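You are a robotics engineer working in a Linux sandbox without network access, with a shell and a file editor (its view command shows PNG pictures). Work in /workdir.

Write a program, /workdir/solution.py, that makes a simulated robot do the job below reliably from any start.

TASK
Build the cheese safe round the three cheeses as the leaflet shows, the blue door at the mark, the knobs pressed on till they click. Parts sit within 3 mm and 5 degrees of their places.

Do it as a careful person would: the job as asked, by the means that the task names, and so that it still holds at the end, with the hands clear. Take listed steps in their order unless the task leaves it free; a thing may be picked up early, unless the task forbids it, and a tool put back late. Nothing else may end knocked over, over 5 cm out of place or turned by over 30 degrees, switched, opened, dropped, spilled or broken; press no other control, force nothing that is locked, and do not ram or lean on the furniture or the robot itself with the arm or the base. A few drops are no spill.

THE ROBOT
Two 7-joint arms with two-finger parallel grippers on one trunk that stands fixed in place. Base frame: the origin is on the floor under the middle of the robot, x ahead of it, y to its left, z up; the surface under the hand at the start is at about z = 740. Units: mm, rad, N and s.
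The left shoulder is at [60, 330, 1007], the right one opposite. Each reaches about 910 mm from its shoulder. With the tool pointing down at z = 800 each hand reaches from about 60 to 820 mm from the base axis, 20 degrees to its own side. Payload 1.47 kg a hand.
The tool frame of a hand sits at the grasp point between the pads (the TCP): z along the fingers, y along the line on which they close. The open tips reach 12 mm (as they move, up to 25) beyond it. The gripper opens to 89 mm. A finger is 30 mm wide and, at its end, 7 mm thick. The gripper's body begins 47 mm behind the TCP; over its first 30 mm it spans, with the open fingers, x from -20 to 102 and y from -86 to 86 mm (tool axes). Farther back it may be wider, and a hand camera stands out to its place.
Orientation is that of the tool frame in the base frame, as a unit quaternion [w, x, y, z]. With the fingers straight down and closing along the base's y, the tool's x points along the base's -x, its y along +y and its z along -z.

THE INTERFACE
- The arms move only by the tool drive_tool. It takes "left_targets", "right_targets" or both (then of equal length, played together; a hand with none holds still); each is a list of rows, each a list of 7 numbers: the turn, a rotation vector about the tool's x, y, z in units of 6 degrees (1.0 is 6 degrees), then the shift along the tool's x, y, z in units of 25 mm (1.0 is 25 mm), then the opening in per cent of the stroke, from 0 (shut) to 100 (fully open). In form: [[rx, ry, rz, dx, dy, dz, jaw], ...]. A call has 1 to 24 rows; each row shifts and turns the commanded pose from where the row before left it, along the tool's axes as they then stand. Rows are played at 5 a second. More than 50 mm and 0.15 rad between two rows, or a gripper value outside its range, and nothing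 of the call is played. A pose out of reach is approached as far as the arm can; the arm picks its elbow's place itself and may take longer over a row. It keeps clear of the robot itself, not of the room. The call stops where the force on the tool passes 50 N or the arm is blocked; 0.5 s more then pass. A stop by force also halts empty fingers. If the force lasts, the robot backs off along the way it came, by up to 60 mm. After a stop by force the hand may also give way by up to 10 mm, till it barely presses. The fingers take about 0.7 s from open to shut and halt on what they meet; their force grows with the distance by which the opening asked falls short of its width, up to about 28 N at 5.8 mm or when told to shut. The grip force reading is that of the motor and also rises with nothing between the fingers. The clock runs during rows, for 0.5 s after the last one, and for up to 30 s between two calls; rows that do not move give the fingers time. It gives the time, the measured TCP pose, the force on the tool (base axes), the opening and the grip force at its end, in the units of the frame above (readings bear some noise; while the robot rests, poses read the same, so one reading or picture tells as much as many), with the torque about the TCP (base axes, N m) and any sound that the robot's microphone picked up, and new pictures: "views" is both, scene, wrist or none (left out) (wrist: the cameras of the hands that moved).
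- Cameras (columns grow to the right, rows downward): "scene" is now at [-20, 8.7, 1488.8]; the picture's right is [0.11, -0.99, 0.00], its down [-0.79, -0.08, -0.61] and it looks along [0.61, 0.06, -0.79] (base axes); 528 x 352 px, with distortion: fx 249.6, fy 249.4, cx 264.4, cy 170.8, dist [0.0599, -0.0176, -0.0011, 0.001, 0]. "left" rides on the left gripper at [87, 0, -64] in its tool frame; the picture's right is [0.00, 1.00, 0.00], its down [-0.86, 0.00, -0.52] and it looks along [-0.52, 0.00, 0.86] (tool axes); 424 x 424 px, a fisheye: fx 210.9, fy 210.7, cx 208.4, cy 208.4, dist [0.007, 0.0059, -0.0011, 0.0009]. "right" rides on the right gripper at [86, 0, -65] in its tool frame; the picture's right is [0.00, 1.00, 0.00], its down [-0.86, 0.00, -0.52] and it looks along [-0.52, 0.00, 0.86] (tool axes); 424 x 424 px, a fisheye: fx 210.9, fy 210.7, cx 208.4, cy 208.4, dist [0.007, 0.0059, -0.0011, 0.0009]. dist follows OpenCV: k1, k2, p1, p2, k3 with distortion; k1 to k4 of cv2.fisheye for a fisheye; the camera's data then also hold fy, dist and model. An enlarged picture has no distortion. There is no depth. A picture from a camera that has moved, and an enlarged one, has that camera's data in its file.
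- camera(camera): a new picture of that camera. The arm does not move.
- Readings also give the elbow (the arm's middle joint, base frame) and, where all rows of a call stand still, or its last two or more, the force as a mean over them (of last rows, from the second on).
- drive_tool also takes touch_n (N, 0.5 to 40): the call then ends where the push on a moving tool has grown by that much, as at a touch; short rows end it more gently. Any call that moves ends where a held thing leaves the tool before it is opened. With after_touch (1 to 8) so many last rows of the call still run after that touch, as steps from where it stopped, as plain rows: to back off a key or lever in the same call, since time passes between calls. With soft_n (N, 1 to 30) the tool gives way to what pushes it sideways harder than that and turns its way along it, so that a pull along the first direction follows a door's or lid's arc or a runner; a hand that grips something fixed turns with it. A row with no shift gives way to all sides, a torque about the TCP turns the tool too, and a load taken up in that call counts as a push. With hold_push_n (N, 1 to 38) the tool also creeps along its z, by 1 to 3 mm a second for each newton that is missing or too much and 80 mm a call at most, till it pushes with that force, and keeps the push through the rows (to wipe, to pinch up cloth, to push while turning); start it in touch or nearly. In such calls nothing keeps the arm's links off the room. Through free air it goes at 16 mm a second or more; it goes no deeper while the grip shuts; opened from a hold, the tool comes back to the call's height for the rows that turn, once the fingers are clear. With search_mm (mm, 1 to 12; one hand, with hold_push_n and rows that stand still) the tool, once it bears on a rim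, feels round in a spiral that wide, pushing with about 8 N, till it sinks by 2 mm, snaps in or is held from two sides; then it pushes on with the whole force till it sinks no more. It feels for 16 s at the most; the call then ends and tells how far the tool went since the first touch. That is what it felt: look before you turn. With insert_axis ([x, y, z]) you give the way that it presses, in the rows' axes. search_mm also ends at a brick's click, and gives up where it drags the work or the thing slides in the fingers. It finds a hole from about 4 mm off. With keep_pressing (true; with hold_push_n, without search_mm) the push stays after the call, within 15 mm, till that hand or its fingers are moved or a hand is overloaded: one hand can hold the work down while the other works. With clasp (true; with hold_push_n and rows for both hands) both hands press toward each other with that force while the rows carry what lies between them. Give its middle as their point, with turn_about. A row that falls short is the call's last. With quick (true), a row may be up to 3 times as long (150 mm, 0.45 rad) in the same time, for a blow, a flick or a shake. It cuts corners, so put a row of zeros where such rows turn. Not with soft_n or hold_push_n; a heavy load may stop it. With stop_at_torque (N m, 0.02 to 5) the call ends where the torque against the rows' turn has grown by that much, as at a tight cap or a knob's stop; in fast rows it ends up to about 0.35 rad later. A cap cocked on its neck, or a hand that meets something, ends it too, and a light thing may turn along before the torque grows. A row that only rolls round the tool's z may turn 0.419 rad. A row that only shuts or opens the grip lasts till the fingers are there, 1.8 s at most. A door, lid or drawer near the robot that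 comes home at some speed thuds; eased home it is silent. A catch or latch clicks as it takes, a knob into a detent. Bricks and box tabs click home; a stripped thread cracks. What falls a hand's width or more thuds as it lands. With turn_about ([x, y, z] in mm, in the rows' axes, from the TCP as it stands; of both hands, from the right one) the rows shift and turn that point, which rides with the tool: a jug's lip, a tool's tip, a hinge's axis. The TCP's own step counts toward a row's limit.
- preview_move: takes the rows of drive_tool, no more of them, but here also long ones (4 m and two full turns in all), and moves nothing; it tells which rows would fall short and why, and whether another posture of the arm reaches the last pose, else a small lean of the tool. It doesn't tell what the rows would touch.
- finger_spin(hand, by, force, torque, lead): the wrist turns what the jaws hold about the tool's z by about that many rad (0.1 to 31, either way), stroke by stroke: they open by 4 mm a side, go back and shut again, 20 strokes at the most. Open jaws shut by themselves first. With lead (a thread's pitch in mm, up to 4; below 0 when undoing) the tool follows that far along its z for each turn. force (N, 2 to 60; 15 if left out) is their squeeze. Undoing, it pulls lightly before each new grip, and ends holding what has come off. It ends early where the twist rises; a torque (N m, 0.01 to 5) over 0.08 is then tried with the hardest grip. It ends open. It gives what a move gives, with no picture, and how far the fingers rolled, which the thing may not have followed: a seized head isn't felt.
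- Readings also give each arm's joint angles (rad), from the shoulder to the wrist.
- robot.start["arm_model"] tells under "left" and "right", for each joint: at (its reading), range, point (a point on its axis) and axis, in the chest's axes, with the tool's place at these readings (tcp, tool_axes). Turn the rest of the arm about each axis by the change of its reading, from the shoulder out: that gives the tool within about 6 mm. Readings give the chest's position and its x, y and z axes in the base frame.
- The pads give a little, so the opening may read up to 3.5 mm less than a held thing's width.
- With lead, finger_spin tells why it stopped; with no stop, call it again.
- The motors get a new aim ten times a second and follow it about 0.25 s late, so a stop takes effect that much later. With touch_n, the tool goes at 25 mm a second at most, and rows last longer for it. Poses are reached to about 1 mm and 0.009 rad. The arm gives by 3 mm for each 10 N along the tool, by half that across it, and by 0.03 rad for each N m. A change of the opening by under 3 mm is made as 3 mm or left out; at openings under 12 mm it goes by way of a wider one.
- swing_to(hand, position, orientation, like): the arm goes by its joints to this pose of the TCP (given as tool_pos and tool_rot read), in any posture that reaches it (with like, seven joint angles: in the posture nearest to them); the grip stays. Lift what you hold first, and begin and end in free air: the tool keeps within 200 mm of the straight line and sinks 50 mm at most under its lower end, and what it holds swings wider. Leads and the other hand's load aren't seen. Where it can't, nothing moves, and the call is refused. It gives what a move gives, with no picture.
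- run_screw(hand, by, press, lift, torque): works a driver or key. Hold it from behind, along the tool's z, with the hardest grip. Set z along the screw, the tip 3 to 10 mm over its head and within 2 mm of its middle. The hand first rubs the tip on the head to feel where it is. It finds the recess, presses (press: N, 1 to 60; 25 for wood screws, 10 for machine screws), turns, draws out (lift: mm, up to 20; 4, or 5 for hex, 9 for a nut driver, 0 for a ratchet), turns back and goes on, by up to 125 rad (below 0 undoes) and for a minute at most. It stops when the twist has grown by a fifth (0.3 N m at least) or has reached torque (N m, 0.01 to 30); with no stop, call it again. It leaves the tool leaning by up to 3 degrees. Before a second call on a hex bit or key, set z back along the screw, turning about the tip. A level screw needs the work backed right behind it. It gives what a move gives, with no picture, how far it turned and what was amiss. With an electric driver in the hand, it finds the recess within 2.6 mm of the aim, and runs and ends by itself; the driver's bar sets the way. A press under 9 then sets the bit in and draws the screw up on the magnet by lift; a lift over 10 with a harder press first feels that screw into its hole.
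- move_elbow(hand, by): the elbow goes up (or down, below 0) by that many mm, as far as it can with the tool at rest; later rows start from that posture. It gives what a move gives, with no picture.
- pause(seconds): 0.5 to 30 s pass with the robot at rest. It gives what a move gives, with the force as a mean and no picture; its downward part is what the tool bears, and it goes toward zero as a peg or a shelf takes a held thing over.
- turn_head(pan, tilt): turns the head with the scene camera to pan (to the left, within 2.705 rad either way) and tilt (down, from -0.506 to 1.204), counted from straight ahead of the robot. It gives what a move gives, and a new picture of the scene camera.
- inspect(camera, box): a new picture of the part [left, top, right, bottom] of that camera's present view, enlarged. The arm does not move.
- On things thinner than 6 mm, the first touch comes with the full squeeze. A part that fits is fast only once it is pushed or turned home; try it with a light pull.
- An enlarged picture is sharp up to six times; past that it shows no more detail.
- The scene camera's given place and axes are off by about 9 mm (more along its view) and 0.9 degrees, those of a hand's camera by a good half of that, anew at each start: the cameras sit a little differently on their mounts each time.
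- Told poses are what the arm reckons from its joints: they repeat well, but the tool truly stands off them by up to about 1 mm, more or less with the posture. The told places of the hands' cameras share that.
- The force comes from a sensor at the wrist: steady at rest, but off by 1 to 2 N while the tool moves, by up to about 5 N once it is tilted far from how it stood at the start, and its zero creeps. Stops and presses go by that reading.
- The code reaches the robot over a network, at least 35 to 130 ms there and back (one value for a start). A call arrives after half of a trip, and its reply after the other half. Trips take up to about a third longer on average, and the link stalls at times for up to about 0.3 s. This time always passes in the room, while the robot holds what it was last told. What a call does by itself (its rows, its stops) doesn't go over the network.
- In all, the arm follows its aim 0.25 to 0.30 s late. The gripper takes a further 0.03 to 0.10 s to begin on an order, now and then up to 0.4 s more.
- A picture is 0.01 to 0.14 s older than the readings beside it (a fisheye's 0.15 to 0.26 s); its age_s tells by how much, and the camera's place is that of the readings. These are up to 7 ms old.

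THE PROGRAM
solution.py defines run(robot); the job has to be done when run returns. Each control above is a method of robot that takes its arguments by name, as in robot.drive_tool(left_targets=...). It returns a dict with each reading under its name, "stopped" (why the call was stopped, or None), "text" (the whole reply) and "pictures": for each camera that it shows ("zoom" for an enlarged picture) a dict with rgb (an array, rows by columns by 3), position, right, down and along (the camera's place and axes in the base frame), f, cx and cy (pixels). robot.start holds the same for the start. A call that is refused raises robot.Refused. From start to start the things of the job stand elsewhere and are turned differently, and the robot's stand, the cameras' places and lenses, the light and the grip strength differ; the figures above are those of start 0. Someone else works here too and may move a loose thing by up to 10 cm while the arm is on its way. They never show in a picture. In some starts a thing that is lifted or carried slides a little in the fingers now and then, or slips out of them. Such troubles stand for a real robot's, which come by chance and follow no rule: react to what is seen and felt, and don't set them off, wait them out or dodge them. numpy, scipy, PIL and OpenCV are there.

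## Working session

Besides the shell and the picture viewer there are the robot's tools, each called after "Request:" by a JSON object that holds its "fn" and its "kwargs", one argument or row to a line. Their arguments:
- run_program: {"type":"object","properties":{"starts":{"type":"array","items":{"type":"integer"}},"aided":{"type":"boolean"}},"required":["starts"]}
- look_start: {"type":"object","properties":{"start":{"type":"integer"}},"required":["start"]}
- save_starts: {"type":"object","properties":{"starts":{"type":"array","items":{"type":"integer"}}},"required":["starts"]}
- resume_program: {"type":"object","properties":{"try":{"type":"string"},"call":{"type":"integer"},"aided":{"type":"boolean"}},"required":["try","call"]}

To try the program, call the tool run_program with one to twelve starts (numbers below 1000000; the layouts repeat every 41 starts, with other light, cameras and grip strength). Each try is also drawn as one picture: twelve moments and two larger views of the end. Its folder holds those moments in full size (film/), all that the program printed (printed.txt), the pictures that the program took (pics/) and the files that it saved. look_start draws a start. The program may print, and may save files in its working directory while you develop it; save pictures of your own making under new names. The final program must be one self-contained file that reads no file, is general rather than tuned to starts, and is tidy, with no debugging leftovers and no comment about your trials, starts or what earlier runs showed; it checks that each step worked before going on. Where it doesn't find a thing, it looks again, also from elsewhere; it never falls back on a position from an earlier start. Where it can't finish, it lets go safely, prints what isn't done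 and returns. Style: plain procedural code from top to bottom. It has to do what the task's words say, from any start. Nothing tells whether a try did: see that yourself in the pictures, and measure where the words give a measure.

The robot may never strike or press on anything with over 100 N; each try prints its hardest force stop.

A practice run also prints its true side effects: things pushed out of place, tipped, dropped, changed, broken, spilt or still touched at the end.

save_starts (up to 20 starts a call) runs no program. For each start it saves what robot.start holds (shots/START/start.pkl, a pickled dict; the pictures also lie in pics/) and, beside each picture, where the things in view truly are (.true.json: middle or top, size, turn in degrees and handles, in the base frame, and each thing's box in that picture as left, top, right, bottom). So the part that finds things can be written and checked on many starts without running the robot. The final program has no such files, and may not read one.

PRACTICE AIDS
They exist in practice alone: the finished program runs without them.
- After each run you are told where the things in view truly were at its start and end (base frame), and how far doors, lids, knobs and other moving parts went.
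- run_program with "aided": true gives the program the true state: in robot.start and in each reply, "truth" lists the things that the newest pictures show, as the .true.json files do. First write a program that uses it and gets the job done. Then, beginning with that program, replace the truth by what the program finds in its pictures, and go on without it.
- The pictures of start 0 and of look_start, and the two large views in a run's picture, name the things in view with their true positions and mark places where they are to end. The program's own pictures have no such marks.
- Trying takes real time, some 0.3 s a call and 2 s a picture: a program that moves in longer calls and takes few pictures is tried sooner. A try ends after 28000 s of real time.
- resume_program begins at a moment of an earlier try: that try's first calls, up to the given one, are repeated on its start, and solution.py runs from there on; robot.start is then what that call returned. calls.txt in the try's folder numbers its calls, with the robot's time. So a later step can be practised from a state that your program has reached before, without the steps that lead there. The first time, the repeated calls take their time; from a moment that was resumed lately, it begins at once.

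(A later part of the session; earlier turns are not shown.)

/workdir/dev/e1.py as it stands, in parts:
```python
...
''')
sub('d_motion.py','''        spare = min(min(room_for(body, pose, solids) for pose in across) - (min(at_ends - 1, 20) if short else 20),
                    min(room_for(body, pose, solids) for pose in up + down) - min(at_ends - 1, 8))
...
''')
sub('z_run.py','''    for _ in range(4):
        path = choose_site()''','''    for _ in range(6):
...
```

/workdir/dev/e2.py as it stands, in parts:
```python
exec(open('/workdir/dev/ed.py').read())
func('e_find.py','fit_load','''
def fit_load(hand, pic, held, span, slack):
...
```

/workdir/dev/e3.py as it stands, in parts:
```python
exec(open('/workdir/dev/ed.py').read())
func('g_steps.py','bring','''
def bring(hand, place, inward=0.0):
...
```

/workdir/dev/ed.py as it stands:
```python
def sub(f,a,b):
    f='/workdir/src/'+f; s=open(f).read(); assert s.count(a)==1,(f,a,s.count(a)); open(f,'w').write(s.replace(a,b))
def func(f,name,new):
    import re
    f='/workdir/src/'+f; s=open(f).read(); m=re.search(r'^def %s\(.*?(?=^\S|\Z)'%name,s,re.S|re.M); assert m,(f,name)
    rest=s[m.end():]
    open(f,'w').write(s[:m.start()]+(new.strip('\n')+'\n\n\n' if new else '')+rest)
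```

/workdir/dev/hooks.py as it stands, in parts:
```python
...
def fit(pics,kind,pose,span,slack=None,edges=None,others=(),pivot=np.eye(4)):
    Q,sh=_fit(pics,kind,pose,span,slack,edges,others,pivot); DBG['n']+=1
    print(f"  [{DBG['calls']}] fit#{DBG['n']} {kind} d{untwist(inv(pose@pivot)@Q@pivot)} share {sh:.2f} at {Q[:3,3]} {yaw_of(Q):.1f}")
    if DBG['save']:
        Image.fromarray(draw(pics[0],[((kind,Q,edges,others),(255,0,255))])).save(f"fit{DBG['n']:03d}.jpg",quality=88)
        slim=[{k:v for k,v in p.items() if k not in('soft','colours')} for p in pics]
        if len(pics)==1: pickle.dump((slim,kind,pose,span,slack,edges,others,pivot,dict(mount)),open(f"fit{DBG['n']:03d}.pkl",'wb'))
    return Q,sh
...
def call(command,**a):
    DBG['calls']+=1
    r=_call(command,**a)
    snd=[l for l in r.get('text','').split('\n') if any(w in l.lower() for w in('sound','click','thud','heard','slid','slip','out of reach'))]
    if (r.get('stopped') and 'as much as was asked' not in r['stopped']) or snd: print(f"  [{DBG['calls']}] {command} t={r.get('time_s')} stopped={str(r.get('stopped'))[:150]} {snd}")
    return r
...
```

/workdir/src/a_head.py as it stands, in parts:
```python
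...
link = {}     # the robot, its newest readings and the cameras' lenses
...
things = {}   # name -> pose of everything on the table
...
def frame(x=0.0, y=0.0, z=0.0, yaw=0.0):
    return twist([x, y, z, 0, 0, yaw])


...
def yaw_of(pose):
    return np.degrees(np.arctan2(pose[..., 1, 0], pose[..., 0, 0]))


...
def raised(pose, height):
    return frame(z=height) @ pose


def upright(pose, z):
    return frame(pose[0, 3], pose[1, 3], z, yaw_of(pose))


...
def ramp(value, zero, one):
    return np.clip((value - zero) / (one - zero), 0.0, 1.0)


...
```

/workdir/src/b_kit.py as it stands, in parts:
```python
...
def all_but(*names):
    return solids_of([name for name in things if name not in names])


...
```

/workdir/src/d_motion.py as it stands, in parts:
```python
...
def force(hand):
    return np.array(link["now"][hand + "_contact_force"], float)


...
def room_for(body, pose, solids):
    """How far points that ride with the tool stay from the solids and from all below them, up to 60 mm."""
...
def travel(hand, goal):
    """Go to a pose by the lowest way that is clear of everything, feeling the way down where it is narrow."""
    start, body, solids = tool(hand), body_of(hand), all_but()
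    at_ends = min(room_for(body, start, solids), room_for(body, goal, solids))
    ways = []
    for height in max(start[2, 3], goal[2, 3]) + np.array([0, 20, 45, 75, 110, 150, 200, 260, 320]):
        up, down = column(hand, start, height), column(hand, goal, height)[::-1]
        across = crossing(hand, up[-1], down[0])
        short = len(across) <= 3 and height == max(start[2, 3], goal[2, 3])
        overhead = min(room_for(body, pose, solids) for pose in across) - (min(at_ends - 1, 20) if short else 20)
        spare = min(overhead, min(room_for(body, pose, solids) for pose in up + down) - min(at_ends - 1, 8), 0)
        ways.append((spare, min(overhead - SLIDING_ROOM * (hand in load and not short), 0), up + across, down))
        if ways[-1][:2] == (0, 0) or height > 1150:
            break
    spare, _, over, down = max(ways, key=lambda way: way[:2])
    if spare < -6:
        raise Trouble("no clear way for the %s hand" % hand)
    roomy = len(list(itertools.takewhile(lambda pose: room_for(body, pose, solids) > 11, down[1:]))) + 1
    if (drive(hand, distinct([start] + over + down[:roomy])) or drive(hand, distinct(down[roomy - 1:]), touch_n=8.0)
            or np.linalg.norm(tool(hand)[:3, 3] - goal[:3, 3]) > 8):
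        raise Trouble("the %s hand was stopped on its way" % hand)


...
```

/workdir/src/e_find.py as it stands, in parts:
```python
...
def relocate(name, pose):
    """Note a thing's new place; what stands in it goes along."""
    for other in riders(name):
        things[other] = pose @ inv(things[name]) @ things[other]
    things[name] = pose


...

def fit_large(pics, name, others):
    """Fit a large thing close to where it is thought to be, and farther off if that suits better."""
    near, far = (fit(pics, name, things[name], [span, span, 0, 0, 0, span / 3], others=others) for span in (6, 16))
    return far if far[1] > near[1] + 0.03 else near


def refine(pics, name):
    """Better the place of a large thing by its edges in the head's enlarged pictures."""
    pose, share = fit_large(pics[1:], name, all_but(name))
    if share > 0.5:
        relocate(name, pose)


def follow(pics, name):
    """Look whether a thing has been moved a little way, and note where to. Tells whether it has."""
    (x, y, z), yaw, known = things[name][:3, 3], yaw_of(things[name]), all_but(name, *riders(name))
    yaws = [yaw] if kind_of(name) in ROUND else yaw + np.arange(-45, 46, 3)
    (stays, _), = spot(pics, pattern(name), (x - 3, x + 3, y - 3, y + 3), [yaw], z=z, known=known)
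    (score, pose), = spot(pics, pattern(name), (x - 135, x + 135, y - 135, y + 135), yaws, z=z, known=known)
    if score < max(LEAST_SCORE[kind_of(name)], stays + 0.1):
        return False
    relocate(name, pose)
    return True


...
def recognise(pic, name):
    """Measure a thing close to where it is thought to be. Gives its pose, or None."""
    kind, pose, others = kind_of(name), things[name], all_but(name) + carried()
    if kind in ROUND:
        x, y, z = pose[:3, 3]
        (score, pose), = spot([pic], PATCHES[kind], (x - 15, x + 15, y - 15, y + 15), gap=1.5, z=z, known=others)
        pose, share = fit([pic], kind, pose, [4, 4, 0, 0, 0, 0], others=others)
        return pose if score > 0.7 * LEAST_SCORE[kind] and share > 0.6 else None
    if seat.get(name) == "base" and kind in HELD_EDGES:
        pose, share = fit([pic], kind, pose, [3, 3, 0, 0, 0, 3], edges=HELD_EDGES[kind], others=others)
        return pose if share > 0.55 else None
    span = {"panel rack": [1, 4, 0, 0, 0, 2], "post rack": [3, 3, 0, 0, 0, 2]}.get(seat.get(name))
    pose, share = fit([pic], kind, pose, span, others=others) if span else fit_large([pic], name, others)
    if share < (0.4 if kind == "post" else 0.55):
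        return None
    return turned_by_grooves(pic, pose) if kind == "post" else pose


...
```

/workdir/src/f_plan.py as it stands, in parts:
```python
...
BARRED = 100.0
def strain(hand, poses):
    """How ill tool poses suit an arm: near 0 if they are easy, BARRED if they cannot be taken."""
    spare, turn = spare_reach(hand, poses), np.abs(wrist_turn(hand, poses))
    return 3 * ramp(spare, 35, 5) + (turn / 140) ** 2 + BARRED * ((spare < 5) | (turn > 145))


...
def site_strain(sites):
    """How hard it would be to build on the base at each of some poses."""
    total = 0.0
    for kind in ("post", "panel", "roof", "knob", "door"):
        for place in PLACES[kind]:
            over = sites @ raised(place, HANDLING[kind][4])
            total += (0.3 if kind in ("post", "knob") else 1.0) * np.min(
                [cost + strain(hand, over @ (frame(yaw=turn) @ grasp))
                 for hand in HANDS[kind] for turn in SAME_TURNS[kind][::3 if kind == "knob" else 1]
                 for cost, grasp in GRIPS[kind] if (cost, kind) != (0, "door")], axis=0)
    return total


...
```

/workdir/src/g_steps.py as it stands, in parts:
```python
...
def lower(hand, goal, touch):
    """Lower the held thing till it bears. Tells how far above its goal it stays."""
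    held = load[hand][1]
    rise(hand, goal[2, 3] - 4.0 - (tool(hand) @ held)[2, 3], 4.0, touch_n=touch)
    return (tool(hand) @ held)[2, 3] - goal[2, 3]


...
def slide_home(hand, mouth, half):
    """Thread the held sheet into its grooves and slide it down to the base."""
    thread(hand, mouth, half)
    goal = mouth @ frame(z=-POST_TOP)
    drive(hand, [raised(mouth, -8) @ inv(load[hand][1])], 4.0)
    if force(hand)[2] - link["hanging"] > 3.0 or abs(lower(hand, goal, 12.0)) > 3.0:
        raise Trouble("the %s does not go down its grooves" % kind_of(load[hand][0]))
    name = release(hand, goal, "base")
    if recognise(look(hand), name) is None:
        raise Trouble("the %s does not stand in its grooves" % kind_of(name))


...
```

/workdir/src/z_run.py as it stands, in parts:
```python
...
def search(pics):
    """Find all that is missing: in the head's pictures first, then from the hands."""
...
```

```bash
cd /workdir && cat > dev/e4.py <<'EOF'
exec(open('/workdir/dev/ed.py').read())
sub('e_find.py','''(x - 15, x + 15, y - 15, y + 15), gap=1.5, z=z, known=others)''','''(x - 15, x + 15, y - 15, y + 15), [yaw_of(pose)], 1, 1.5, z, others)''')
func('e_find.py','fit_large','''
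def fit_large(pics, name, others):
    """Fit a large thing close to where it is thought to be, and farther off if that suits better."""
    near, far = (fit(pics, name, things[name], [span, span, 0, 0, 0, span / 3], [span, span, 0.5, 0.1, 0.1, 2], others=others)
                 for span in (6, 16))
    pose, share = far if far[1] > near[1] + 0.03 else near
    return upright(pose, things[name][2, 3]), share
''')
func('e_find.py','refine','''
def refine(pics, name):
    """Better the place of a large thing by its edges in the head's enlarged pictures. Tells whether they are there."""
    pose, share = fit_large(pics[1:], name, all_but(name))
    if share > 0.6:
        relocate(name, pose)
    return share > 0.6
''')
sub('z_run.py','''        follow(pics, name)
''','''        if not refine(pics, name) and follow(pics, name):
            refine(pics, name)
''')
sub('d_motion.py','''    if spare < -6:''','''    if spare < -6 or room_for(body, goal, solids) < 0:''')
sub('g_steps.py','''    if force(hand)[2] - link["hanging"] > 3.0 or abs(lower(hand, goal, 12.0)) > 3.0:''','''    if force(hand)[2] - link["hanging"] > 3.0 or not -3.0 < lower(hand, goal, 12.0) < 6.0:''')
sub('f_plan.py','''    return 3 * ramp(spare, 35, 5) + (turn / 140) ** 2 + BARRED * ((spare < 5) | (turn > 145))''','''    return 3 * ramp(spare, 35, 5) + (turn / 140) ** 2 + 6 * ramp(turn, 140, 165) + BARRED * ((spare < 5) | (turn > 165))''')
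sub('f_plan.py','''                [cost + strain(hand, over @ (frame(yaw=turn) @ grasp))
''','''                [cost + strain(hand, over @ (frame(yaw=turn) @ grasp))
                 + (strain(hand, raised(things[kind] @ grasp, 40)) if kind == "roof" else 0.0)
''')
EOF
python dev/e4.py && sed -i "s/if (r.get('stopped') and 'as much as was asked' not in r\['stopped'\]) or snd/if (r.get('stopped') and ('as much as was asked' not in r['stopped'] or a.get('touch_n') in (8.0,20.0,6.0))) or snd/" dev/hooks.py && dev/build.sh dev
```

```text
1708 solution.py
```

Request:
{"fn": "run_program", "kwargs": {
  "starts": [12,13,14,15,16,17,18,19]
}}

```text
start 12: the program ran to its end; ended at 840 s after 518 calls; force stops 0; side effects: none; picture: runs/033_start12/film.png
truly, at the start (base frame, mm): cheese safe base middle [690.0, 122.0, 757.0], turned -171.0 degrees; small round cheese middle [585.0, -160.0, 758.0], turned -98.0 degrees; small round cheese middle [490.0, -142.0, 758.0], turned -25.0 degrees; small round cheese middle [564.0, -419.0, 758.0], turned -30.0 degrees; grooved post middle [465.0, 414.0, 831.0], turned -74.0 degrees; grooved post middle [481.0, 356.0, 831.0], turned -74.0 degrees; grooved post middle [497.0, 298.0, 831.0], turned 106.0 degrees; grooved post middle [513.0, 240.0, 831.0], turned 16.0 degrees; gauze panel middle [648.0, 381.0, 810.0], turned -104.0 degrees; gauze panel middle [688.0, 371.0, 810.0], turned -104.0 degrees; gauze panel middle [729.0, 361.0, 810.0], turned -104.0 degrees; sliding door panel middle [772.0, 351.0, 829.0], turned -104.0 degrees; cheese safe roof middle [786.0, -214.0, 757.0], turned 175.0 degrees; post knob middle [448.0, 57.0, 750.0], turned 127.0 degrees; post knob middle [517.0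, 33.0, 750.0], turned -172.0 degrees; post knob middle [475.0, 124.0, 750.0], turned -23.0 degrees
truly, at the end (base frame, mm): cheese safe base middle [529.0, 61.0, 757.0], turned 180.0 degrees; small round cheese middle [529.0, 29.0, 788.0], turned -159.0 degrees; small round cheese middle [493.0, 93.0, 788.0], turned -1.0 degrees; grooved post middle [609.0, -19.0, 838.0], turned 89.0 degrees; grooved post middle [610.0, 141.0, 837.0], turned 180.0 degrees; grooved post middle [450.0, 141.0, 838.0], turned -91.0 degrees; grooved post middle [449.0, -18.0, 837.0], turned -1.0 degrees; gauze panel middle [609.0, 60.0, 834.0], turned -90.0 degrees; gauze panel middle [529.0, -19.0, 834.0], turned 0.0 degrees; gauze panel middle [450.0, 61.0, 834.0], turned -90.0 degrees; sliding door panel middle [530.0, 141.0, 853.0], turned 180.0 degrees; cheese safe roof middle [529.0, 61.0, 917.0], turned 179.0 degrees; post knob middle [614.0, 144.0, 921.0], turned 169.0 degrees; post knob middle [446.0, 145.0, 921.0], turned 170.0 degrees; post knob middle [612.0, -23.0, 921.0], turned -54.0 degrees; post knob middle [444.0, -22.0, 921.0], turned 159.0 degrees
....................................................................................................................................................................................................................................................................................................................................................................................................................................................................
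.......................................................................................................................................................................................................................................................................................................................................................................................................................................................................................................................................................................................................................................................................................................................................................................................................................................................................................................................................................................................................................................
.......................................................................................................................................................................................................................................................................................................................................................................................................................................................................................................................................................................................................................................................................................................................................................................................................................................................................................................................................................................................................................................
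== end 839.7 real 1249 fitted 16 troubles None

start 13: the program ran to its end; ended at 831 s after 548 calls; force stops 0; side effects: none; picture: runs/033_start13/film.png
truly, at the start (base frame, mm): cheese safe base middle [678.0, 23.0, 757.0], turned -94.0 degrees; small round cheese middle [459.0, -61.0, 758.0], turned -2.0 degrees; small round cheese middle [419.0, -214.0, 758.0], turned 14.0 degrees; small round cheese middle [425.0, -374.0, 758.0], turned 12.0 degrees; grooved post middle [495.0, 356.0, 831.0], turned -104.0 degrees; grooved post middle [480.0, 298.0, 831.0], turned -104.0 degrees; grooved post middle [465.0, 240.0, 831.0], turned 76.0 degrees; grooved post middle [450.0, 182.0, 831.0], turned -14.0 degrees; gauze panel middle [605.0, 313.0, 810.0], turned -104.0 degrees; gauze panel middle [646.0, 302.0, 810.0], turned -104.0 degrees; gauze panel middle [687.0, 292.0, 810.0], turned -104.0 degrees; sliding door panel middle [729.0, 282.0, 829.0], turned -104.0 degrees; cheese safe roof middle [618.0, -339.0, 757.0], turned -125.0 degrees; post knob middle [529.0, 64.0, 750.0], turned 111.0 degrees; post knob middle [461.0, 19.0, 750.0], turned 75.0 degrees; post knob middle [516.0, 1.0, 750.0], turned -95.0 degrees
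truly, at the end (base frame, mm): cheese safe base middle [489.0, 0.0, 757.0], turned -94.0 degrees; small round cheese middle [522.0, -2.0, 788.0], turned -51.0 degrees; small round cheese middle [456.0, -34.0, 788.0], turned 10.0 degrees; small round cheese middle [460.0, 39.0, 788.0], turned 113.0 degrees; grooved post middle [564.0, -85.0, 837.0], turned 86.0 degrees; grooved post middle [414.0, 86.0, 837.0], turned -94.0 degrees; grooved post middle [404.0, -74.0, 838.0], turned -3.0 degrees; gauze panel middle [570.0, -4.0, 834.0], turned -94.0 degrees; gauze panel middle [485.0, -80.0, 834.0], turned -4.0 degrees; sliding door panel middle [409.0, 5.0, 853.0], turned -93.0 degrees; cheese safe roof middle [488.0, 0.0, 917.0], turned -94.0 degrees; post knob middle [579.0, 78.0, 921.0], turned 106.0 degrees; post knob middle [411.0, 90.0, 921.0], turned 71.0 degrees; post knob middle [400.0, -78.0, 921.0], turned -99.0 degrees; post knob middle [568.0, -89.0, 921.0], turned 87.0 degrees
....................................................................................................................................................................................................................................................................................................................................................................................................................................................................
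.......................................................................................................................................................................................................................................................................................................................................................................................................................................................................................................................................................................................................................................................................................................................................................................................................................................................................................................................................................................................................................................
.......................................................................................................................................................................................................................................................................................................................................................................................................................................................................................................................................................................................................................................................................................................................................................................................................................................................................................................................................................................................................................................
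== end 831.1 real 1224 fitted 16 troubles None

start 14: the program ran to its end; ended at 795 s after 526 calls; force stops 0; side effects: none; picture: runs/033_start14/film.png
truly, at the start (base frame, mm): cheese safe base middle [608.0, 1.0, 757.0], turned -86.0 degrees; small round cheese middle [524.0, -271.0, 758.0], turned -1.0 degrees; small round cheese middle [428.0, -324.0, 758.0], turned 128.0 degrees; small round cheese middle [530.0, -459.0, 758.0], turned 173.0 degrees; grooved post middle [466.0, 340.0, 831.0], turned -85.0 degrees; grooved post middle [471.0, 281.0, 831.0], turned -85.0 degrees; grooved post middle [477.0, 221.0, 831.0], turned 95.0 degrees; grooved post middle [482.0, 161.0, 831.0], turned 5.0 degrees; gauze panel middle [637.0, 247.0, 810.0], turned -77.0 degrees; gauze panel middle [678.0, 256.0, 810.0], turned -77.0 degrees; gauze panel middle [719.0, 265.0, 810.0], turned -77.0 degrees; sliding door panel middle [762.0, 275.0, 829.0], turned -77.0 degrees; cheese safe roof middle [699.0, -283.0, 757.0], turned 11.0 degrees; post knob middle [458.0, 77.0, 750.0], turned -172.0 degrees; post knob middle [463.0, -50.0, 750.0], turned -98.0 degrees; post knob middle [394.0, -67.0, 750.0], turned 134.0 degrees
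truly, at the end (base frame, mm): cheese safe base middle [489.0, -10.0, 757.0], turned -87.0 degrees; small round cheese middle [522.0, -8.0, 788.0], turned 1.0 degrees; small round cheese middle [461.0, -48.0, 788.0], turned 131.0 degrees; small round cheese middle [455.0, 25.0, 788.0], turned -94.0 degrees; grooved post middle [574.0, -86.0, 837.0], turned 93.0 degrees; grooved post middle [405.0, 66.0, 837.0], turned -87.0 degrees; grooved post middle [414.0, -95.0, 837.0], turned 3.0 degrees; gauze panel middle [570.0, -6.0, 834.0], turned -87.0 degrees; gauze panel middle [495.0, -91.0, 834.0], turned 3.0 degrees; gauze panel middle [486.0, 70.0, 834.0], turned 3.0 degrees; sliding door panel middle [409.0, -15.0, 853.0], turned -87.0 degrees; cheese safe roof middle [489.0, -10.0, 917.0], turned -87.0 degrees; post knob middle [578.0, -90.0, 921.0], turned -170.0 degrees; post knob middle [401.0, 69.0, 921.0], turned -93.0 degrees; post knob middle [410.0, -99.0, 921.0], turned 152.0 degrees; post knob middle [569.0, 78.0, 921.0], turned -4.0 degrees
....................................................................................................................................................................................................................................................................................................................................................................................................................................................................
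.......................................................................................................................................................................................................................................................................................................................................................................................................................................................................................................................................................................................................................................................................................................................................................................................................................................................................................................................................................................................................................................
.......................................................................................................................................................................................................................................................................................................................................................................................................................................................................................................................................................................................................................................................................................................................................................................................................................................................................................................................................................................................................................................
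== end 794.6 real 1224 fitted 16 troubles None

start 15: the program ran to its end; ended at 990 s after 621 calls; force stops 0; side effects: cs knob on the floor; picture: runs/033_start15/film.png
truly, at the start (base frame, mm): cheese safe base middle [636.0, 17.0, 757.0], turned -78.0 degrees; small round cheese middle [406.0, -188.0, 758.0], turned 128.0 degrees; small round cheese middle [413.0, -325.0, 758.0], turned 91.0 degrees; small round cheese middle [366.0, -429.0, 758.0], turned -128.0 degrees; grooved post middle [467.0, 396.0, 831.0], turned -97.0 degrees; grooved post middle [460.0, 337.0, 831.0], turned -97.0 degrees; grooved post middle [453.0, 277.0, 831.0], turned 83.0 degrees; grooved post middle [446.0, 217.0, 831.0], turned -7.0 degrees; gauze panel middle [558.0, 303.0, 810.0], turned -97.0 degrees; gauze panel middle [600.0, 298.0, 810.0], turned -97.0 degrees; gauze panel middle [641.0, 292.0, 810.0], turned -97.0 degrees; sliding door panel middle [685.0, 287.0, 829.0], turned -97.0 degrees; cheese safe roof middle [590.0, -313.0, 757.0], turned 4.0 degrees; post knob middle [450.0, 15.0, 750.0], turned 146.0 degrees; post knob middle [477.0, 125.0, 750.0], turned -62.0 degrees; post knob middle [408.0, 98.0, 750.0], turned 148.0 degrees
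truly, at the end (base frame, mm): cheese safe base middle [531.0, 49.0, 757.0], turned -78.0 degrees; small round cheese middle [562.0, 55.0, 788.0], turned 125.0 degrees; small round cheese middle [508.0, 8.0, 788.0], turned 88.0 degrees; small round cheese middle [493.0, 78.0, 788.0], turned 169.0 degrees; grooved post middle [626.0, -12.0, 838.0], turned 102.0 degrees; grooved post middle [593.0, 144.0, 837.0], turned -168.0 degrees; grooved post middle [436.0, 111.0, 838.0], turned -78.0 degrees; grooved post middle [469.0, -46.0, 837.0], turned 12.0 degrees; gauze panel middle [609.0, 66.0, 834.0], turned -78.0 degrees; gauze panel middle [547.0, -29.0, 834.0], turned 12.0 degrees; gauze panel middle [514.0, 128.0, 834.0], turned -168.0 degrees; sliding door panel middle [685.0, 287.0, 829.0], turned -97.0 degrees; cheese safe roof middle [531.0, 49.0, 917.0], turned -78.0 degrees; post knob middle [466.0, -50.0, 921.0], turned -157.0 degrees; post knob middle [630.0, -16.0, 921.0], turned -151.0 degrees; post knob middle [596.0, 149.0, 921.0], turned 56.0 degrees
.............................................................
.......................................................................................................................................................................................................................................................................................................................................................................................................................................................................................................................................................................................................................................................................................................................................................................................................................................................................................................................................................................................................................................
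.......................................................................................................................................................................................................................................................................................................................................................................................................................................................................................................................................................................................................................................................................................................................................................................................................................................................................................................................................................................................................................................
== end 989.8 real 1507 fitted 14 troubles [(26, 'the knob is not where it was'), (47, 'the knob slipped out of the fingers'), (481, 'the knob slipped out of the fingers'), (520, 'the knob is not where it was'), (554, 'the knob is not where it was'), (591, 'no hand can take a knob to its place'), (601, 'no hand can take a knob to its place'), (610, 'no hand can take a knob to its place'), (619, 'no hand can take a knob to its place')]

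start 16: the program ran to its end; ended at 774 s after 503 calls; force stops 0; side effects: none; picture: runs/033_start16/film.png
truly, at the start (base frame, mm): cheese safe base middle [500.0, 94.0, 757.0], turned 97.0 degrees; small round cheese middle [332.0, -165.0, 758.0], turned 150.0 degrees; small round cheese middle [331.0, -256.0, 758.0], turned 141.0 degrees; small round cheese middle [309.0, -364.0, 758.0], turned 10.0 degrees; grooved post middle [339.0, 459.0, 831.0], turned -83.0 degrees; grooved post middle [346.0, 399.0, 831.0], turned -83.0 degrees; grooved post middle [353.0, 340.0, 831.0], turned 97.0 degrees; grooved post middle [359.0, 280.0, 831.0], turned 7.0 degrees; gauze panel middle [470.0, 336.0, 810.0], turned -90.0 degrees; gauze panel middle [512.0, 337.0, 810.0], turned -90.0 degrees; gauze panel middle [554.0, 337.0, 810.0], turned -90.0 degrees; sliding door panel middle [598.0, 337.0, 829.0], turned -90.0 degrees; cheese safe roof middle [534.0, -233.0, 757.0], turned 90.0 degrees; post knob middle [354.0, 138.0, 750.0], turned -13.0 degrees; post knob middle [359.0, 92.0, 750.0], turned -86.0 degrees; post knob middle [280.0, -13.0, 750.0], turned -67.0 degrees
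truly, at the end (base frame, mm): cheese safe base middle [500.0, 94.0, 757.0], turned 97.0 degrees; small round cheese middle [528.0, 135.0, 788.0], turned -173.0 degrees; small round cheese middle [470.0, 91.0, 788.0], turned 103.0 degrees; small round cheese middle [537.0, 62.0, 788.0], turned 17.0 degrees; grooved post middle [590.0, 23.0, 838.0], turned 97.0 degrees; grooved post middle [571.0, 183.0, 837.0], turned -173.0 degrees; grooved post middle [411.0, 164.0, 838.0], turned -83.0 degrees; grooved post middle [430.0, 5.0, 837.0], turned 7.0 degrees; gauze panel middle [510.0, 15.0, 834.0], turned 7.0 degrees; gauze panel middle [492.0, 173.0, 834.0], turned -173.0 degrees; gauze panel middle [420.0, 84.0, 834.0], turned -83.0 degrees; sliding door panel middle [581.0, 102.0, 853.0], turned -83.0 degrees; cheese safe roof middle [500.0, 93.0, 917.0], turned 97.0 degrees; post knob middle [594.0, 20.0, 921.0], turned -11.0 degrees; post knob middle [574.0, 187.0, 921.0], turned -109.0 degrees; post knob middle [427.0, 1.0, 921.0], turned -82.0 degrees
..........................................................................................................................................................................................................................................................................................................................................................................................................................
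.......................................................................................................................................................................................................................................................................................................................................................................................................................................................................................................................................................................................................................................................................................................................................................................................................................................................................................................................................................................................................................................
.......................................................................................................................................................................................................................................................................................................................................................................................................................................................................................................................................................................................................................................................................................................................................................................................................................................................................................................................................................................................................................................
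== end 773.7 real 1213 fitted 16 troubles [(344, 'the roof slipped out of the fingers')]

start 17: the program ran to its end; ended at 811 s after 520 calls; force stops 0; side effects: none; picture: runs/033_start17/film.png
truly, at the start (base frame, mm): cheese safe base middle [640.0, -15.0, 757.0], turned -172.0 degrees; small round cheese middle [454.0, -26.0, 758.0], turned 45.0 degrees; small round cheese middle [420.0, -195.0, 758.0], turned -159.0 degrees; small round cheese middle [432.0, -306.0, 758.0], turned -68.0 degrees; grooved post middle [453.0, 496.0, 831.0], turned -103.0 degrees; grooved post middle [439.0, 437.0, 831.0], turned -103.0 degrees; grooved post middle [426.0, 379.0, 831.0], turned 77.0 degrees; grooved post middle [412.0, 320.0, 831.0], turned -13.0 degrees; gauze panel middle [526.0, 264.0, 810.0], turned -90.0 degrees; gauze panel middle [568.0, 264.0, 810.0], turned -90.0 degrees; gauze panel middle [610.0, 264.0, 810.0], turned -90.0 degrees; sliding door panel middle [654.0, 263.0, 829.0], turned -90.0 degrees; cheese safe roof middle [661.0, -359.0, 757.0], turned -152.0 degrees; post knob middle [433.0, 212.0, 750.0], turned -20.0 degrees; post knob middle [479.0, 162.0, 750.0], turned -6.0 degrees; post knob middle [520.0, 131.0, 750.0], turned -10.0 degrees
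truly, at the end (base frame, mm): cheese safe base middle [511.0, 20.0, 757.0], turned -171.0 degrees; small round cheese middle [543.0, 58.0, 788.0], turned 33.0 degrees; small round cheese middle [517.0, -10.0, 788.0], turned -165.0 degrees; small round cheese middle [471.0, 45.0, 788.0], turned -120.0 degrees; grooved post middle [603.0, -47.0, 838.0], turned 100.0 degrees; grooved post middle [578.0, 112.0, 837.0], turned -171.0 degrees; grooved post middle [419.0, 87.0, 837.0], turned -81.0 degrees; grooved post middle [444.0, -71.0, 837.0], turned 9.0 degrees; gauze panel middle [590.0, 32.0, 834.0], turned -81.0 degrees; gauze panel middle [524.0, -59.0, 834.0], turned 9.0 degrees; gauze panel middle [432.0, 7.0, 834.0], turned -81.0 degrees; sliding door panel middle [498.0, 99.0, 853.0], turned -171.0 degrees; cheese safe roof middle [510.0, 20.0, 917.0], turned -171.0 degrees; post knob middle [607.0, -50.0, 921.0], turned -1.0 degrees; post knob middle [581.0, 117.0, 921.0], turned 2.0 degrees; post knob middle [415.0, 90.0, 921.0], turned -89.0 degrees
....................................................................................................................................................................................................................................................................................................................................................................................................................................................................
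.......................................................................................................................................................................................................................................................................................................................................................................................................................................................................................................................................................................................................................................................................................................................................................................................................................................................................................................................................................................................................................................
.......................................................................................................................................................................................................................................................................................................................................................................................................................................................................................................................................................................................................................................................................................................................................................................................................................................................................................................................................................................................................................................
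== end 811.4 real 1213 fitted 16 troubles None

start 18: the program ran to its end; ended at 958 s after 592 calls; force stops 0; side effects: cs knob on the floor; picture: runs/033_start18/film.png
truly, at the start (base frame, mm): cheese safe base middle [562.0, 57.0, 757.0], turned -79.0 degrees; small round cheese middle [407.0, -148.0, 758.0], turned -127.0 degrees; small round cheese middle [313.0, -302.0, 758.0], turned -173.0 degrees; small round cheese middle [427.0, -482.0, 758.0], turned -95.0 degrees; grooved post middle [365.0, 450.0, 831.0], turned -83.0 degrees; grooved post middle [372.0, 390.0, 831.0], turned -83.0 degrees; grooved post middle [379.0, 331.0, 831.0], turned 97.0 degrees; grooved post middle [386.0, 271.0, 831.0], turned 7.0 degrees; gauze panel middle [503.0, 301.0, 810.0], turned -65.0 degrees; gauze panel middle [541.0, 319.0, 810.0], turned -65.0 degrees; gauze panel middle [579.0, 336.0, 810.0], turned -65.0 degrees; sliding door panel middle [618.0, 355.0, 829.0], turned -65.0 degrees; cheese safe roof middle [628.0, -293.0, 757.0], turned 179.0 degrees; post knob middle [396.0, 194.0, 750.0], turned -61.0 degrees; post knob middle [390.0, 21.0, 750.0], turned 109.0 degrees; post knob middle [344.0, 47.0, 750.0], turned 4.0 degrees
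truly, at the end (base frame, mm): cheese safe base middle [539.0, 70.0, 757.0], turned -79.0 degrees; small round cheese middle [570.0, 76.0, 788.0], turned -130.0 degrees; small round cheese middle [516.0, 28.0, 788.0], turned -169.0 degrees; small round cheese middle [503.0, 100.0, 788.0], turned -144.0 degrees; grooved post middle [634.0, 7.0, 837.0], turned 101.0 degrees; grooved post middle [603.0, 164.0, 838.0], turned -169.0 degrees; grooved post middle [446.0, 133.0, 837.0], turned -79.0 degrees; grooved post middle [476.0, -24.0, 838.0], turned 11.0 degrees; gauze panel middle [619.0, 86.0, 834.0], turned -79.0 degrees; gauze panel middle [556.0, -8.0, 834.0], turned 11.0 degrees; gauze panel middle [525.0, 148.0, 834.0], turned 11.0 degrees; sliding door panel middle [618.0, 355.0, 829.0], turned -65.0 degrees; cheese safe roof middle [540.0, 70.0, 917.0], turned -79.0 degrees; post knob middle [473.0, -28.0, 921.0], turned -147.0 degrees; post knob middle [638.0, 4.0, 921.0], turned -17.0 degrees; post knob middle [606.0, 169.0, 921.0], turned -12.0 degrees
..........................................................................
.......................................................................................................................................................................................................................................................................................................................................................................................................................................................................................................................................................................................................................................................................................................................................................................................................................................................................................................................................................................................................................................
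.......................................................................................................................................................................................................................................................................................................................................................................................................................................................................................................................................................................................................................................................................................................................................................................................................................................................................................................................................................................................................................................
== end 958.0 real 1450 fitted 14 troubles [(430, 'the knob slipped out of the fingers'), (445, 'the knob is not where it was'), (480, 'the roof is not where it was'), (507, 'the knob is not where it was'), (538, 'the knob is not seen'), (563, 'no hand can take a knob to its place'), (572, 'no hand can take a knob to its place'), (581, 'no hand can take a knob to its place'), (590, 'no hand can take a knob to its place')]

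start 19: the program ran to its end; ended at 794 s after 560 calls; force stops 0; side effects: none; picture: runs/033_start19/film.png
truly, at the start (base frame, mm): cheese safe base middle [573.0, 10.0, 757.0], turned -6.0 degrees; small round cheese middle [315.0, -35.0, 758.0], turned -15.0 degrees; small round cheese middle [337.0, -150.0, 758.0], turned 76.0 degrees; small round cheese middle [365.0, -378.0, 758.0], turned 65.0 degrees; grooved post middle [340.0, 492.0, 831.0], turned -102.0 degrees; grooved post middle [328.0, 434.0, 831.0], turned -102.0 degrees; grooved post middle [315.0, 375.0, 831.0], turned 78.0 degrees; grooved post middle [303.0, 316.0, 831.0], turned -12.0 degrees; gauze panel middle [495.0, 262.0, 810.0], turned -93.0 degrees; gauze panel middle [537.0, 260.0, 810.0], turned -93.0 degrees; gauze panel middle [579.0, 257.0, 810.0], turned -93.0 degrees; sliding door panel middle [623.0, 255.0, 829.0], turned -93.0 degrees; cheese safe roof middle [567.0, -287.0, 757.0], turned 95.0 degrees; post knob middle [303.0, 93.0, 750.0], turned -79.0 degrees; post knob middle [364.0, 229.0, 750.0], turned 48.0 degrees; post knob middle [382.0, -17.0, 750.0], turned -107.0 degrees
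truly, at the end (base frame, mm): cheese safe base middle [501.0, 20.0, 757.0], turned -6.0 degrees; small round cheese middle [534.0, -14.0, 788.0], turned -22.0 degrees; small round cheese middle [462.0, -7.0, 788.0], turned 70.0 degrees; small round cheese middle [505.0, 53.0, 788.0], turned 133.0 degrees; grooved post middle [572.0, -67.0, 837.0], turned 83.0 degrees; grooved post middle [429.0, 109.0, 837.0], turned -96.0 degrees; grooved post middle [412.0, -51.0, 838.0], turned -6.0 degrees; gauze panel middle [581.0, 13.0, 834.0], turned -96.0 degrees; gauze panel middle [509.0, 100.0, 834.0], turned -6.0 degrees; gauze panel middle [421.0, 30.0, 834.0], turned -96.0 degrees; sliding door panel middle [492.0, -59.0, 853.0], turned 174.0 degrees; cheese safe roof middle [500.0, 21.0, 917.0], turned -6.0 degrees; post knob middle [576.0, -72.0, 921.0], turned -84.0 degrees; post knob middle [408.0, -55.0, 921.0], turned 44.0 degrees; post knob middle [426.0, 113.0, 921.0], turned -97.0 degrees; post knob middle [593.0, 96.0, 921.0], turned -17.0 degrees
....................................................................................................................................................................................................................................................................................................................................................................................................................
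.......................................................................................................................................................................................................................................................................................................................................................................................................................................................................................................................................................................................................................................................................................................................................................................................................................................................................................................................................................................................................................................
.......................................................................................................................................................................................................................................................................................................................................................................................................................................................................................................................................................................................................................................................................................................................................................................................................................................................................................................................................................................................................................................
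== end 793.9 real 1258 fitted 16 troubles [(336, 'the first corner does not find its groove')]
```

```bash
cd /workdir; for s in 15 16 18; do echo "---- $s"; grep -B5 -A7 "slipped out" runs/033_start$s/printed.txt | grep -v -E '^(\.\.\.|== end|base )' | sed -E 's/ +/ /g; s/\[ /[/g; s/ \]/]/g' | cut -c1-170; done
```

```text
---- 15
 [36] grasp cost 2.8 right knob 1 at [408. 96. 740.] tilt 0
 [39] fit#41 knob d[-2.26 0.39 0. 0. 0. 0.] share 0.78 at [407.24 97.89 740.] 0.0
 [42] set_jaw t=89.5 ['right', 0.0] -> pos [406.8 97.8 768.3] F [-0.2 0. 0.2] w 18.9 g 26.9 
 [46] hand#42 knob 1 slid [-1.85 -0.66 0.85 0.38 -0. -0.02] merit 0.76 
 [47] drive_tool t=98.8 stopped=stopped in row 2 (right hand): the held thing left the tool; the commanded pose is now the measured one []
!! [47] t=98.8 TROUBLE ('the knob slipped out of the fingers',) in check_load < drive < settle < g < set_in < set_down
 [56] fit#43 base d[-0.23 -0.49 0.17 0.03 -0.01 -0.02] share 0.91 at [634.85 17.25 740.17] -78.2
 [56] fit#44 base d[-0.23 -0.49 0.17 0.03 -0.01 -0.02] share 0.91 at [634.85 17.25 740.17] -78.2
 [56] fit#45 roof d[-0.52 0.17 0.21 -0.04 -0.03 -0.01] share 0.99 at [589.38 -313.09 740.21] 4.4
 [56] fit#46 roof d[-0.52 0.17 0.21 -0.04 -0.03 -0.01] share 1.00 at [589.38 -313.09 740.21] 4.4
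 [56] fit#47 post rack d[-0.02 -0.66 -0.13 0.01 -0.01 0.03] share 0.93 at [454.81 306.49 739.87] -96.7
 [56] fit#48 post rack d[-0.02 -0.67 -0.13 0.01 -0.01 0.03] share 0.93 at [454.8 306.49 739.87] -96.7
 [56] fit#49 panel rack d[-0.05 -0.56 -0.01 0.01 0.02 -0.03] share 0.84 at [618.73 295.01 739.99] -97.2
--
## step 19 install knob
 [473] grasp cost 5.5 right knob 2 at [576. -500. 740.] tilt 0
 [476] fit#177 knob d[1.52 0.15 0. 0. 0. 0.] share 0.74 at [577.52 -499.85 740.] 0.0
 [479] set_jaw t=769.9 ['right', 0.0] -> pos [577.4 -499.5 768.7] F [-0.7 -0.2 0.4] w 18.9 g 26.9 
 [481] drive_tool t=775.2 stopped=stopped in row 18 (right hand): the held thing left the tool; the commanded pose is now the measured one ['heard: thud, thud, thud, thud
!! [481] t=775.2 TROUBLE ('the knob slipped out of the fingers',) in check_load < drive < travel < hover < bring < put_knob
 [482] drive_tool t=779.8 stopped=None ['heard: thud, thud, thud, thud']
 [490] fit#178 base d[-0.21 0.78 0. 0. 0. 0.11] share 0.68 at [530.82 49.49 740.] -78.0
 [490] fit#179 base d[-0.2 -14.57 0.01 0. -0.01 0.09] share 0.70 at [515.79 46.33 740.01] -78.1
 [490] fit#180 post rack d[-0.3 -1.11 -0.16 0.01 -0.01 0.16] share 0.95 at [454.97 306.42 739.84] -96.8
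 [490] fit#181 post rack d[-0.29 -1.11 -0.17 0. -0.01 0.16] share 0.95 at [454.97 306.41 739.83] -96.8
 [490] fit#182 panel rack d[-0.86 -1.26 -0.07 0.04 0. 0.22] share 1.00 at [619.06 294.95 739.93] -97.3
 [490] fit#183 panel rack d[-0.86 -1.26 -0.07 0.04 0. 0.22] share 1.00 at [619.06 294.95 739.93] -97.2
--
Stopped because no hand can take a knob to its place. Not done: knob 2, door.
---- 16
 [336] grasp cost 2.0 right roof at [532.87 -232.88 740.] tilt 0
 [339] fit#140 roof d[0.12 -1.03 0.35 -0.01 0.01 -0.01] share 1.00 at [533.9 -232.76 740.35] 89.6
 [339] fit#141 roof d[0.12 -1.03 0.34 -0.01 0.01 -0.01] share 1.00 at [533.9 -232.76 740.34] 89.6
 [342] set_jaw t=532.9 ['right', 0.0] -> pos [533.4 -233.6 777.4] F [0. 0. -0.3] w 14.1 g 27.8 
 [344] drive_tool t=535.4 stopped=stopped in row 4 (right hand): the held thing left the tool; the commanded pose is now the measured one []
!! [344] t=535.4 TROUBLE ('the roof slipped out of the fingers',) in check_load < drive < travel < hover < bring < put_roof
 [354] fit#142 base d[0.78 -0.13 -0.1 -0.02 0.01 -0.45] share 1.00 at [500.15 93.84 739.9] 96.5
 [354] fit#143 base d[0.78 -0.13 -0.09 -0.02 0.01 -0.45] share 1.00 at [500.15 93.84 739.91] 96.5
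 [354] fit#144 roof d[-0.31 -2.06 0.35 -0.04 0.04 -0.06] share 0.93 at [535.96 -233.08 740.35] 89.6
 [354] fit#145 roof d[-0.31 -2.06 0.36 -0.04 0.04 -0.06] share 0.93 at [535.95 -233.08 740.36] 89.6
 [354] fit#146 post rack d[0.42 0.85 -0.24 0. -0.03 -0.04] share 0.97 at [349.03 369.63 739.76] -83.5
 [354] fit#147 post rack d[0.42 0.85 -0.24 0. -0.03 -0.04] share 0.97 at [349.03 369.63 739.76] -83.5
 [354] fit#148 panel rack d[0.26 0.56 0.09 0.06 -0.04 -0.01] share 1.00 at [533.42 336.56 740.09] -89.9
--
== 23: call 501 t=767.7 real 1207 q [0.12 0.32 0.35]
---- 18
## step 19 install knob
 [422] grasp cost 4.8 left knob 4 at [384. -236. 740.] tilt 0
 [425] fit#159 knob d[0.22 1.19 0. 0. 0. 0.] share 0.92 at [385.72 -234.81 740.] 0.0
 [428] set_jaw t=695.9 ['left', 0.0] -> pos [385.9 -234.1 768.9] F [0.1 0.7 0.9] w 18.5 g 27.4 
 [430] drive_tool t=699.8 stopped=stopped in row 7 (left hand): the held thing left the tool; the commanded pose is now the measured one ['heard: thud']
!! [430] t=699.8 TROUBLE ('the knob slipped out of the fingers',) in check_load < drive < travel < hover < bring < put_knob
 [431] drive_tool t=705.7 stopped=None ['heard: thud, thud']
 [439] fit#160 base d[-0.1 -1.23 -0.01 0. 0. 0.2] share 0.68 at [538.82 69.84 739.99] -78.7
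 [439] fit#161 base d[-0.18 -15.36 -0. 0. 0. 0.34] share 0.77 at [524.94 67.21 740.] -78.6
 [439] fit#162 post rack d[-0.17 -0.59 -0.07 0.01 -0. -0.07] share 0.95 at [374.82 360.71 739.93] -83.4
 [439] fit#163 post rack d[-0.17 -0.59 -0.07 0.01 -0. -0.07] share 0.95 at [374.82 360.71 739.93] -83.4
 [439] fit#164 panel rack d[-0.13 -0.68 0.11 0.06 -0. 0.03] share 1.00 at [559.36 327.56 740.11] -64.9
 [439] fit#165 panel rack d[-0.13 -0.68 0.11 0.05 -0. 0.03] share 1.00 at [559.36 327.56 740.11] -64.9
--
Stopped because no hand can take a knob to its place. Not done: knob 4, door.
```

```bash
cd /workdir && for s in 12 13 14 15 16 17 18 19; do echo -n "$s: "; python - $s <<'EOF'
import re,sys
out=[]
for l in open(f'/workdir/runs/033_start{sys.argv[1]}/printed.txt'):
    m=re.search(r'\[(\d+)\] (hand|head)#\d+ (\w+).* slid \[(.*?)\] merit ([\d.]+)',l)
    if m:
        v=[float(x) for x in m[4].split()]
        if abs(v[0])>3 or abs(v[2])>2.2 or abs(v[4])>1.5 or float(m[5])<.7: out.append(f"{m[1]} {m[3]} x{v[0]:.0f} z{v[2]:.0f} p{v[4]:.0f} m{m[5]}")
print(' | '.join(out))
EOF
done
```

```text
12: 45 knob x-1 z0 p0 m0.41
13: 133 cheese x-1 z0 p0 m0.69
14: 
15: 142 cheese x0 z-1 p0 m0.52 | 158 cheese x-0 z0 p-0 m0.60
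16: 146 post x-2 z3 p-0 m0.86 | 365 roof x0 z5 p-0 m0.89 | 404 knob x-3 z1 p-0 m0.75
17: 118 cheese x-0 z3 p-0 m0.83 | 151 cheese x-0 z3 p0 m0.74
18: 160 post x-1 z30 p1 m0.82 | 206 post x-1 z16 p0 m0.86 | 319 panel x-1 z1 p2 m0.95 | 414 knob x-1 z1 p0 m0.57
19: 286 panel x17 z2 p-0 m0.83 | 339 panel x-14 z1 p0 m0.82
```

```bash
cd /workdir; wc -l src/*; cat dev/build.sh; ls
```

```text
  153 src/a_head.py
  115 src/b_kit.py
  233 src/c_vision.py
  196 src/d_motion.py
  273 src/e_find.py
  180 src/f_plan.py
  314 src/g_steps.py
  120 src/z_run.py
 1584 total
#!/bin/bash
# usage: build.sh            final program
#        build.sh dev        with logging
#        build.sh RUN STEP   with logging, resuming after that step of that run
#        build.sh file.py    with a test file
cd /workdir
if [ -z "$1" ]; then cat src/[a-z]_*.py > solution.py
elif [ -f "$1" ]; then cat src/[a-z]_*.py dev/hooks.py dev/full.py "$1" > solution.py
else cat src/[a-z]_*.py dev/hooks.py dev/full.py > solution.py
  if [ -n "$2" ]; then r=$(basename $(ls -d runs/$1*|head -1)); echo "RESUME=('$r',$2)" >> solution.py; grep "== $(printf %02d $2):" runs/$r/printed.txt; fi
fi
python -m py_compile solution.py && (python -m pyflakes solution.py 2>/dev/null | grep -v redefinition; wc -l solution.py)
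__pycache__
dev
pics
runs
shots
solution.py
src
start0
```

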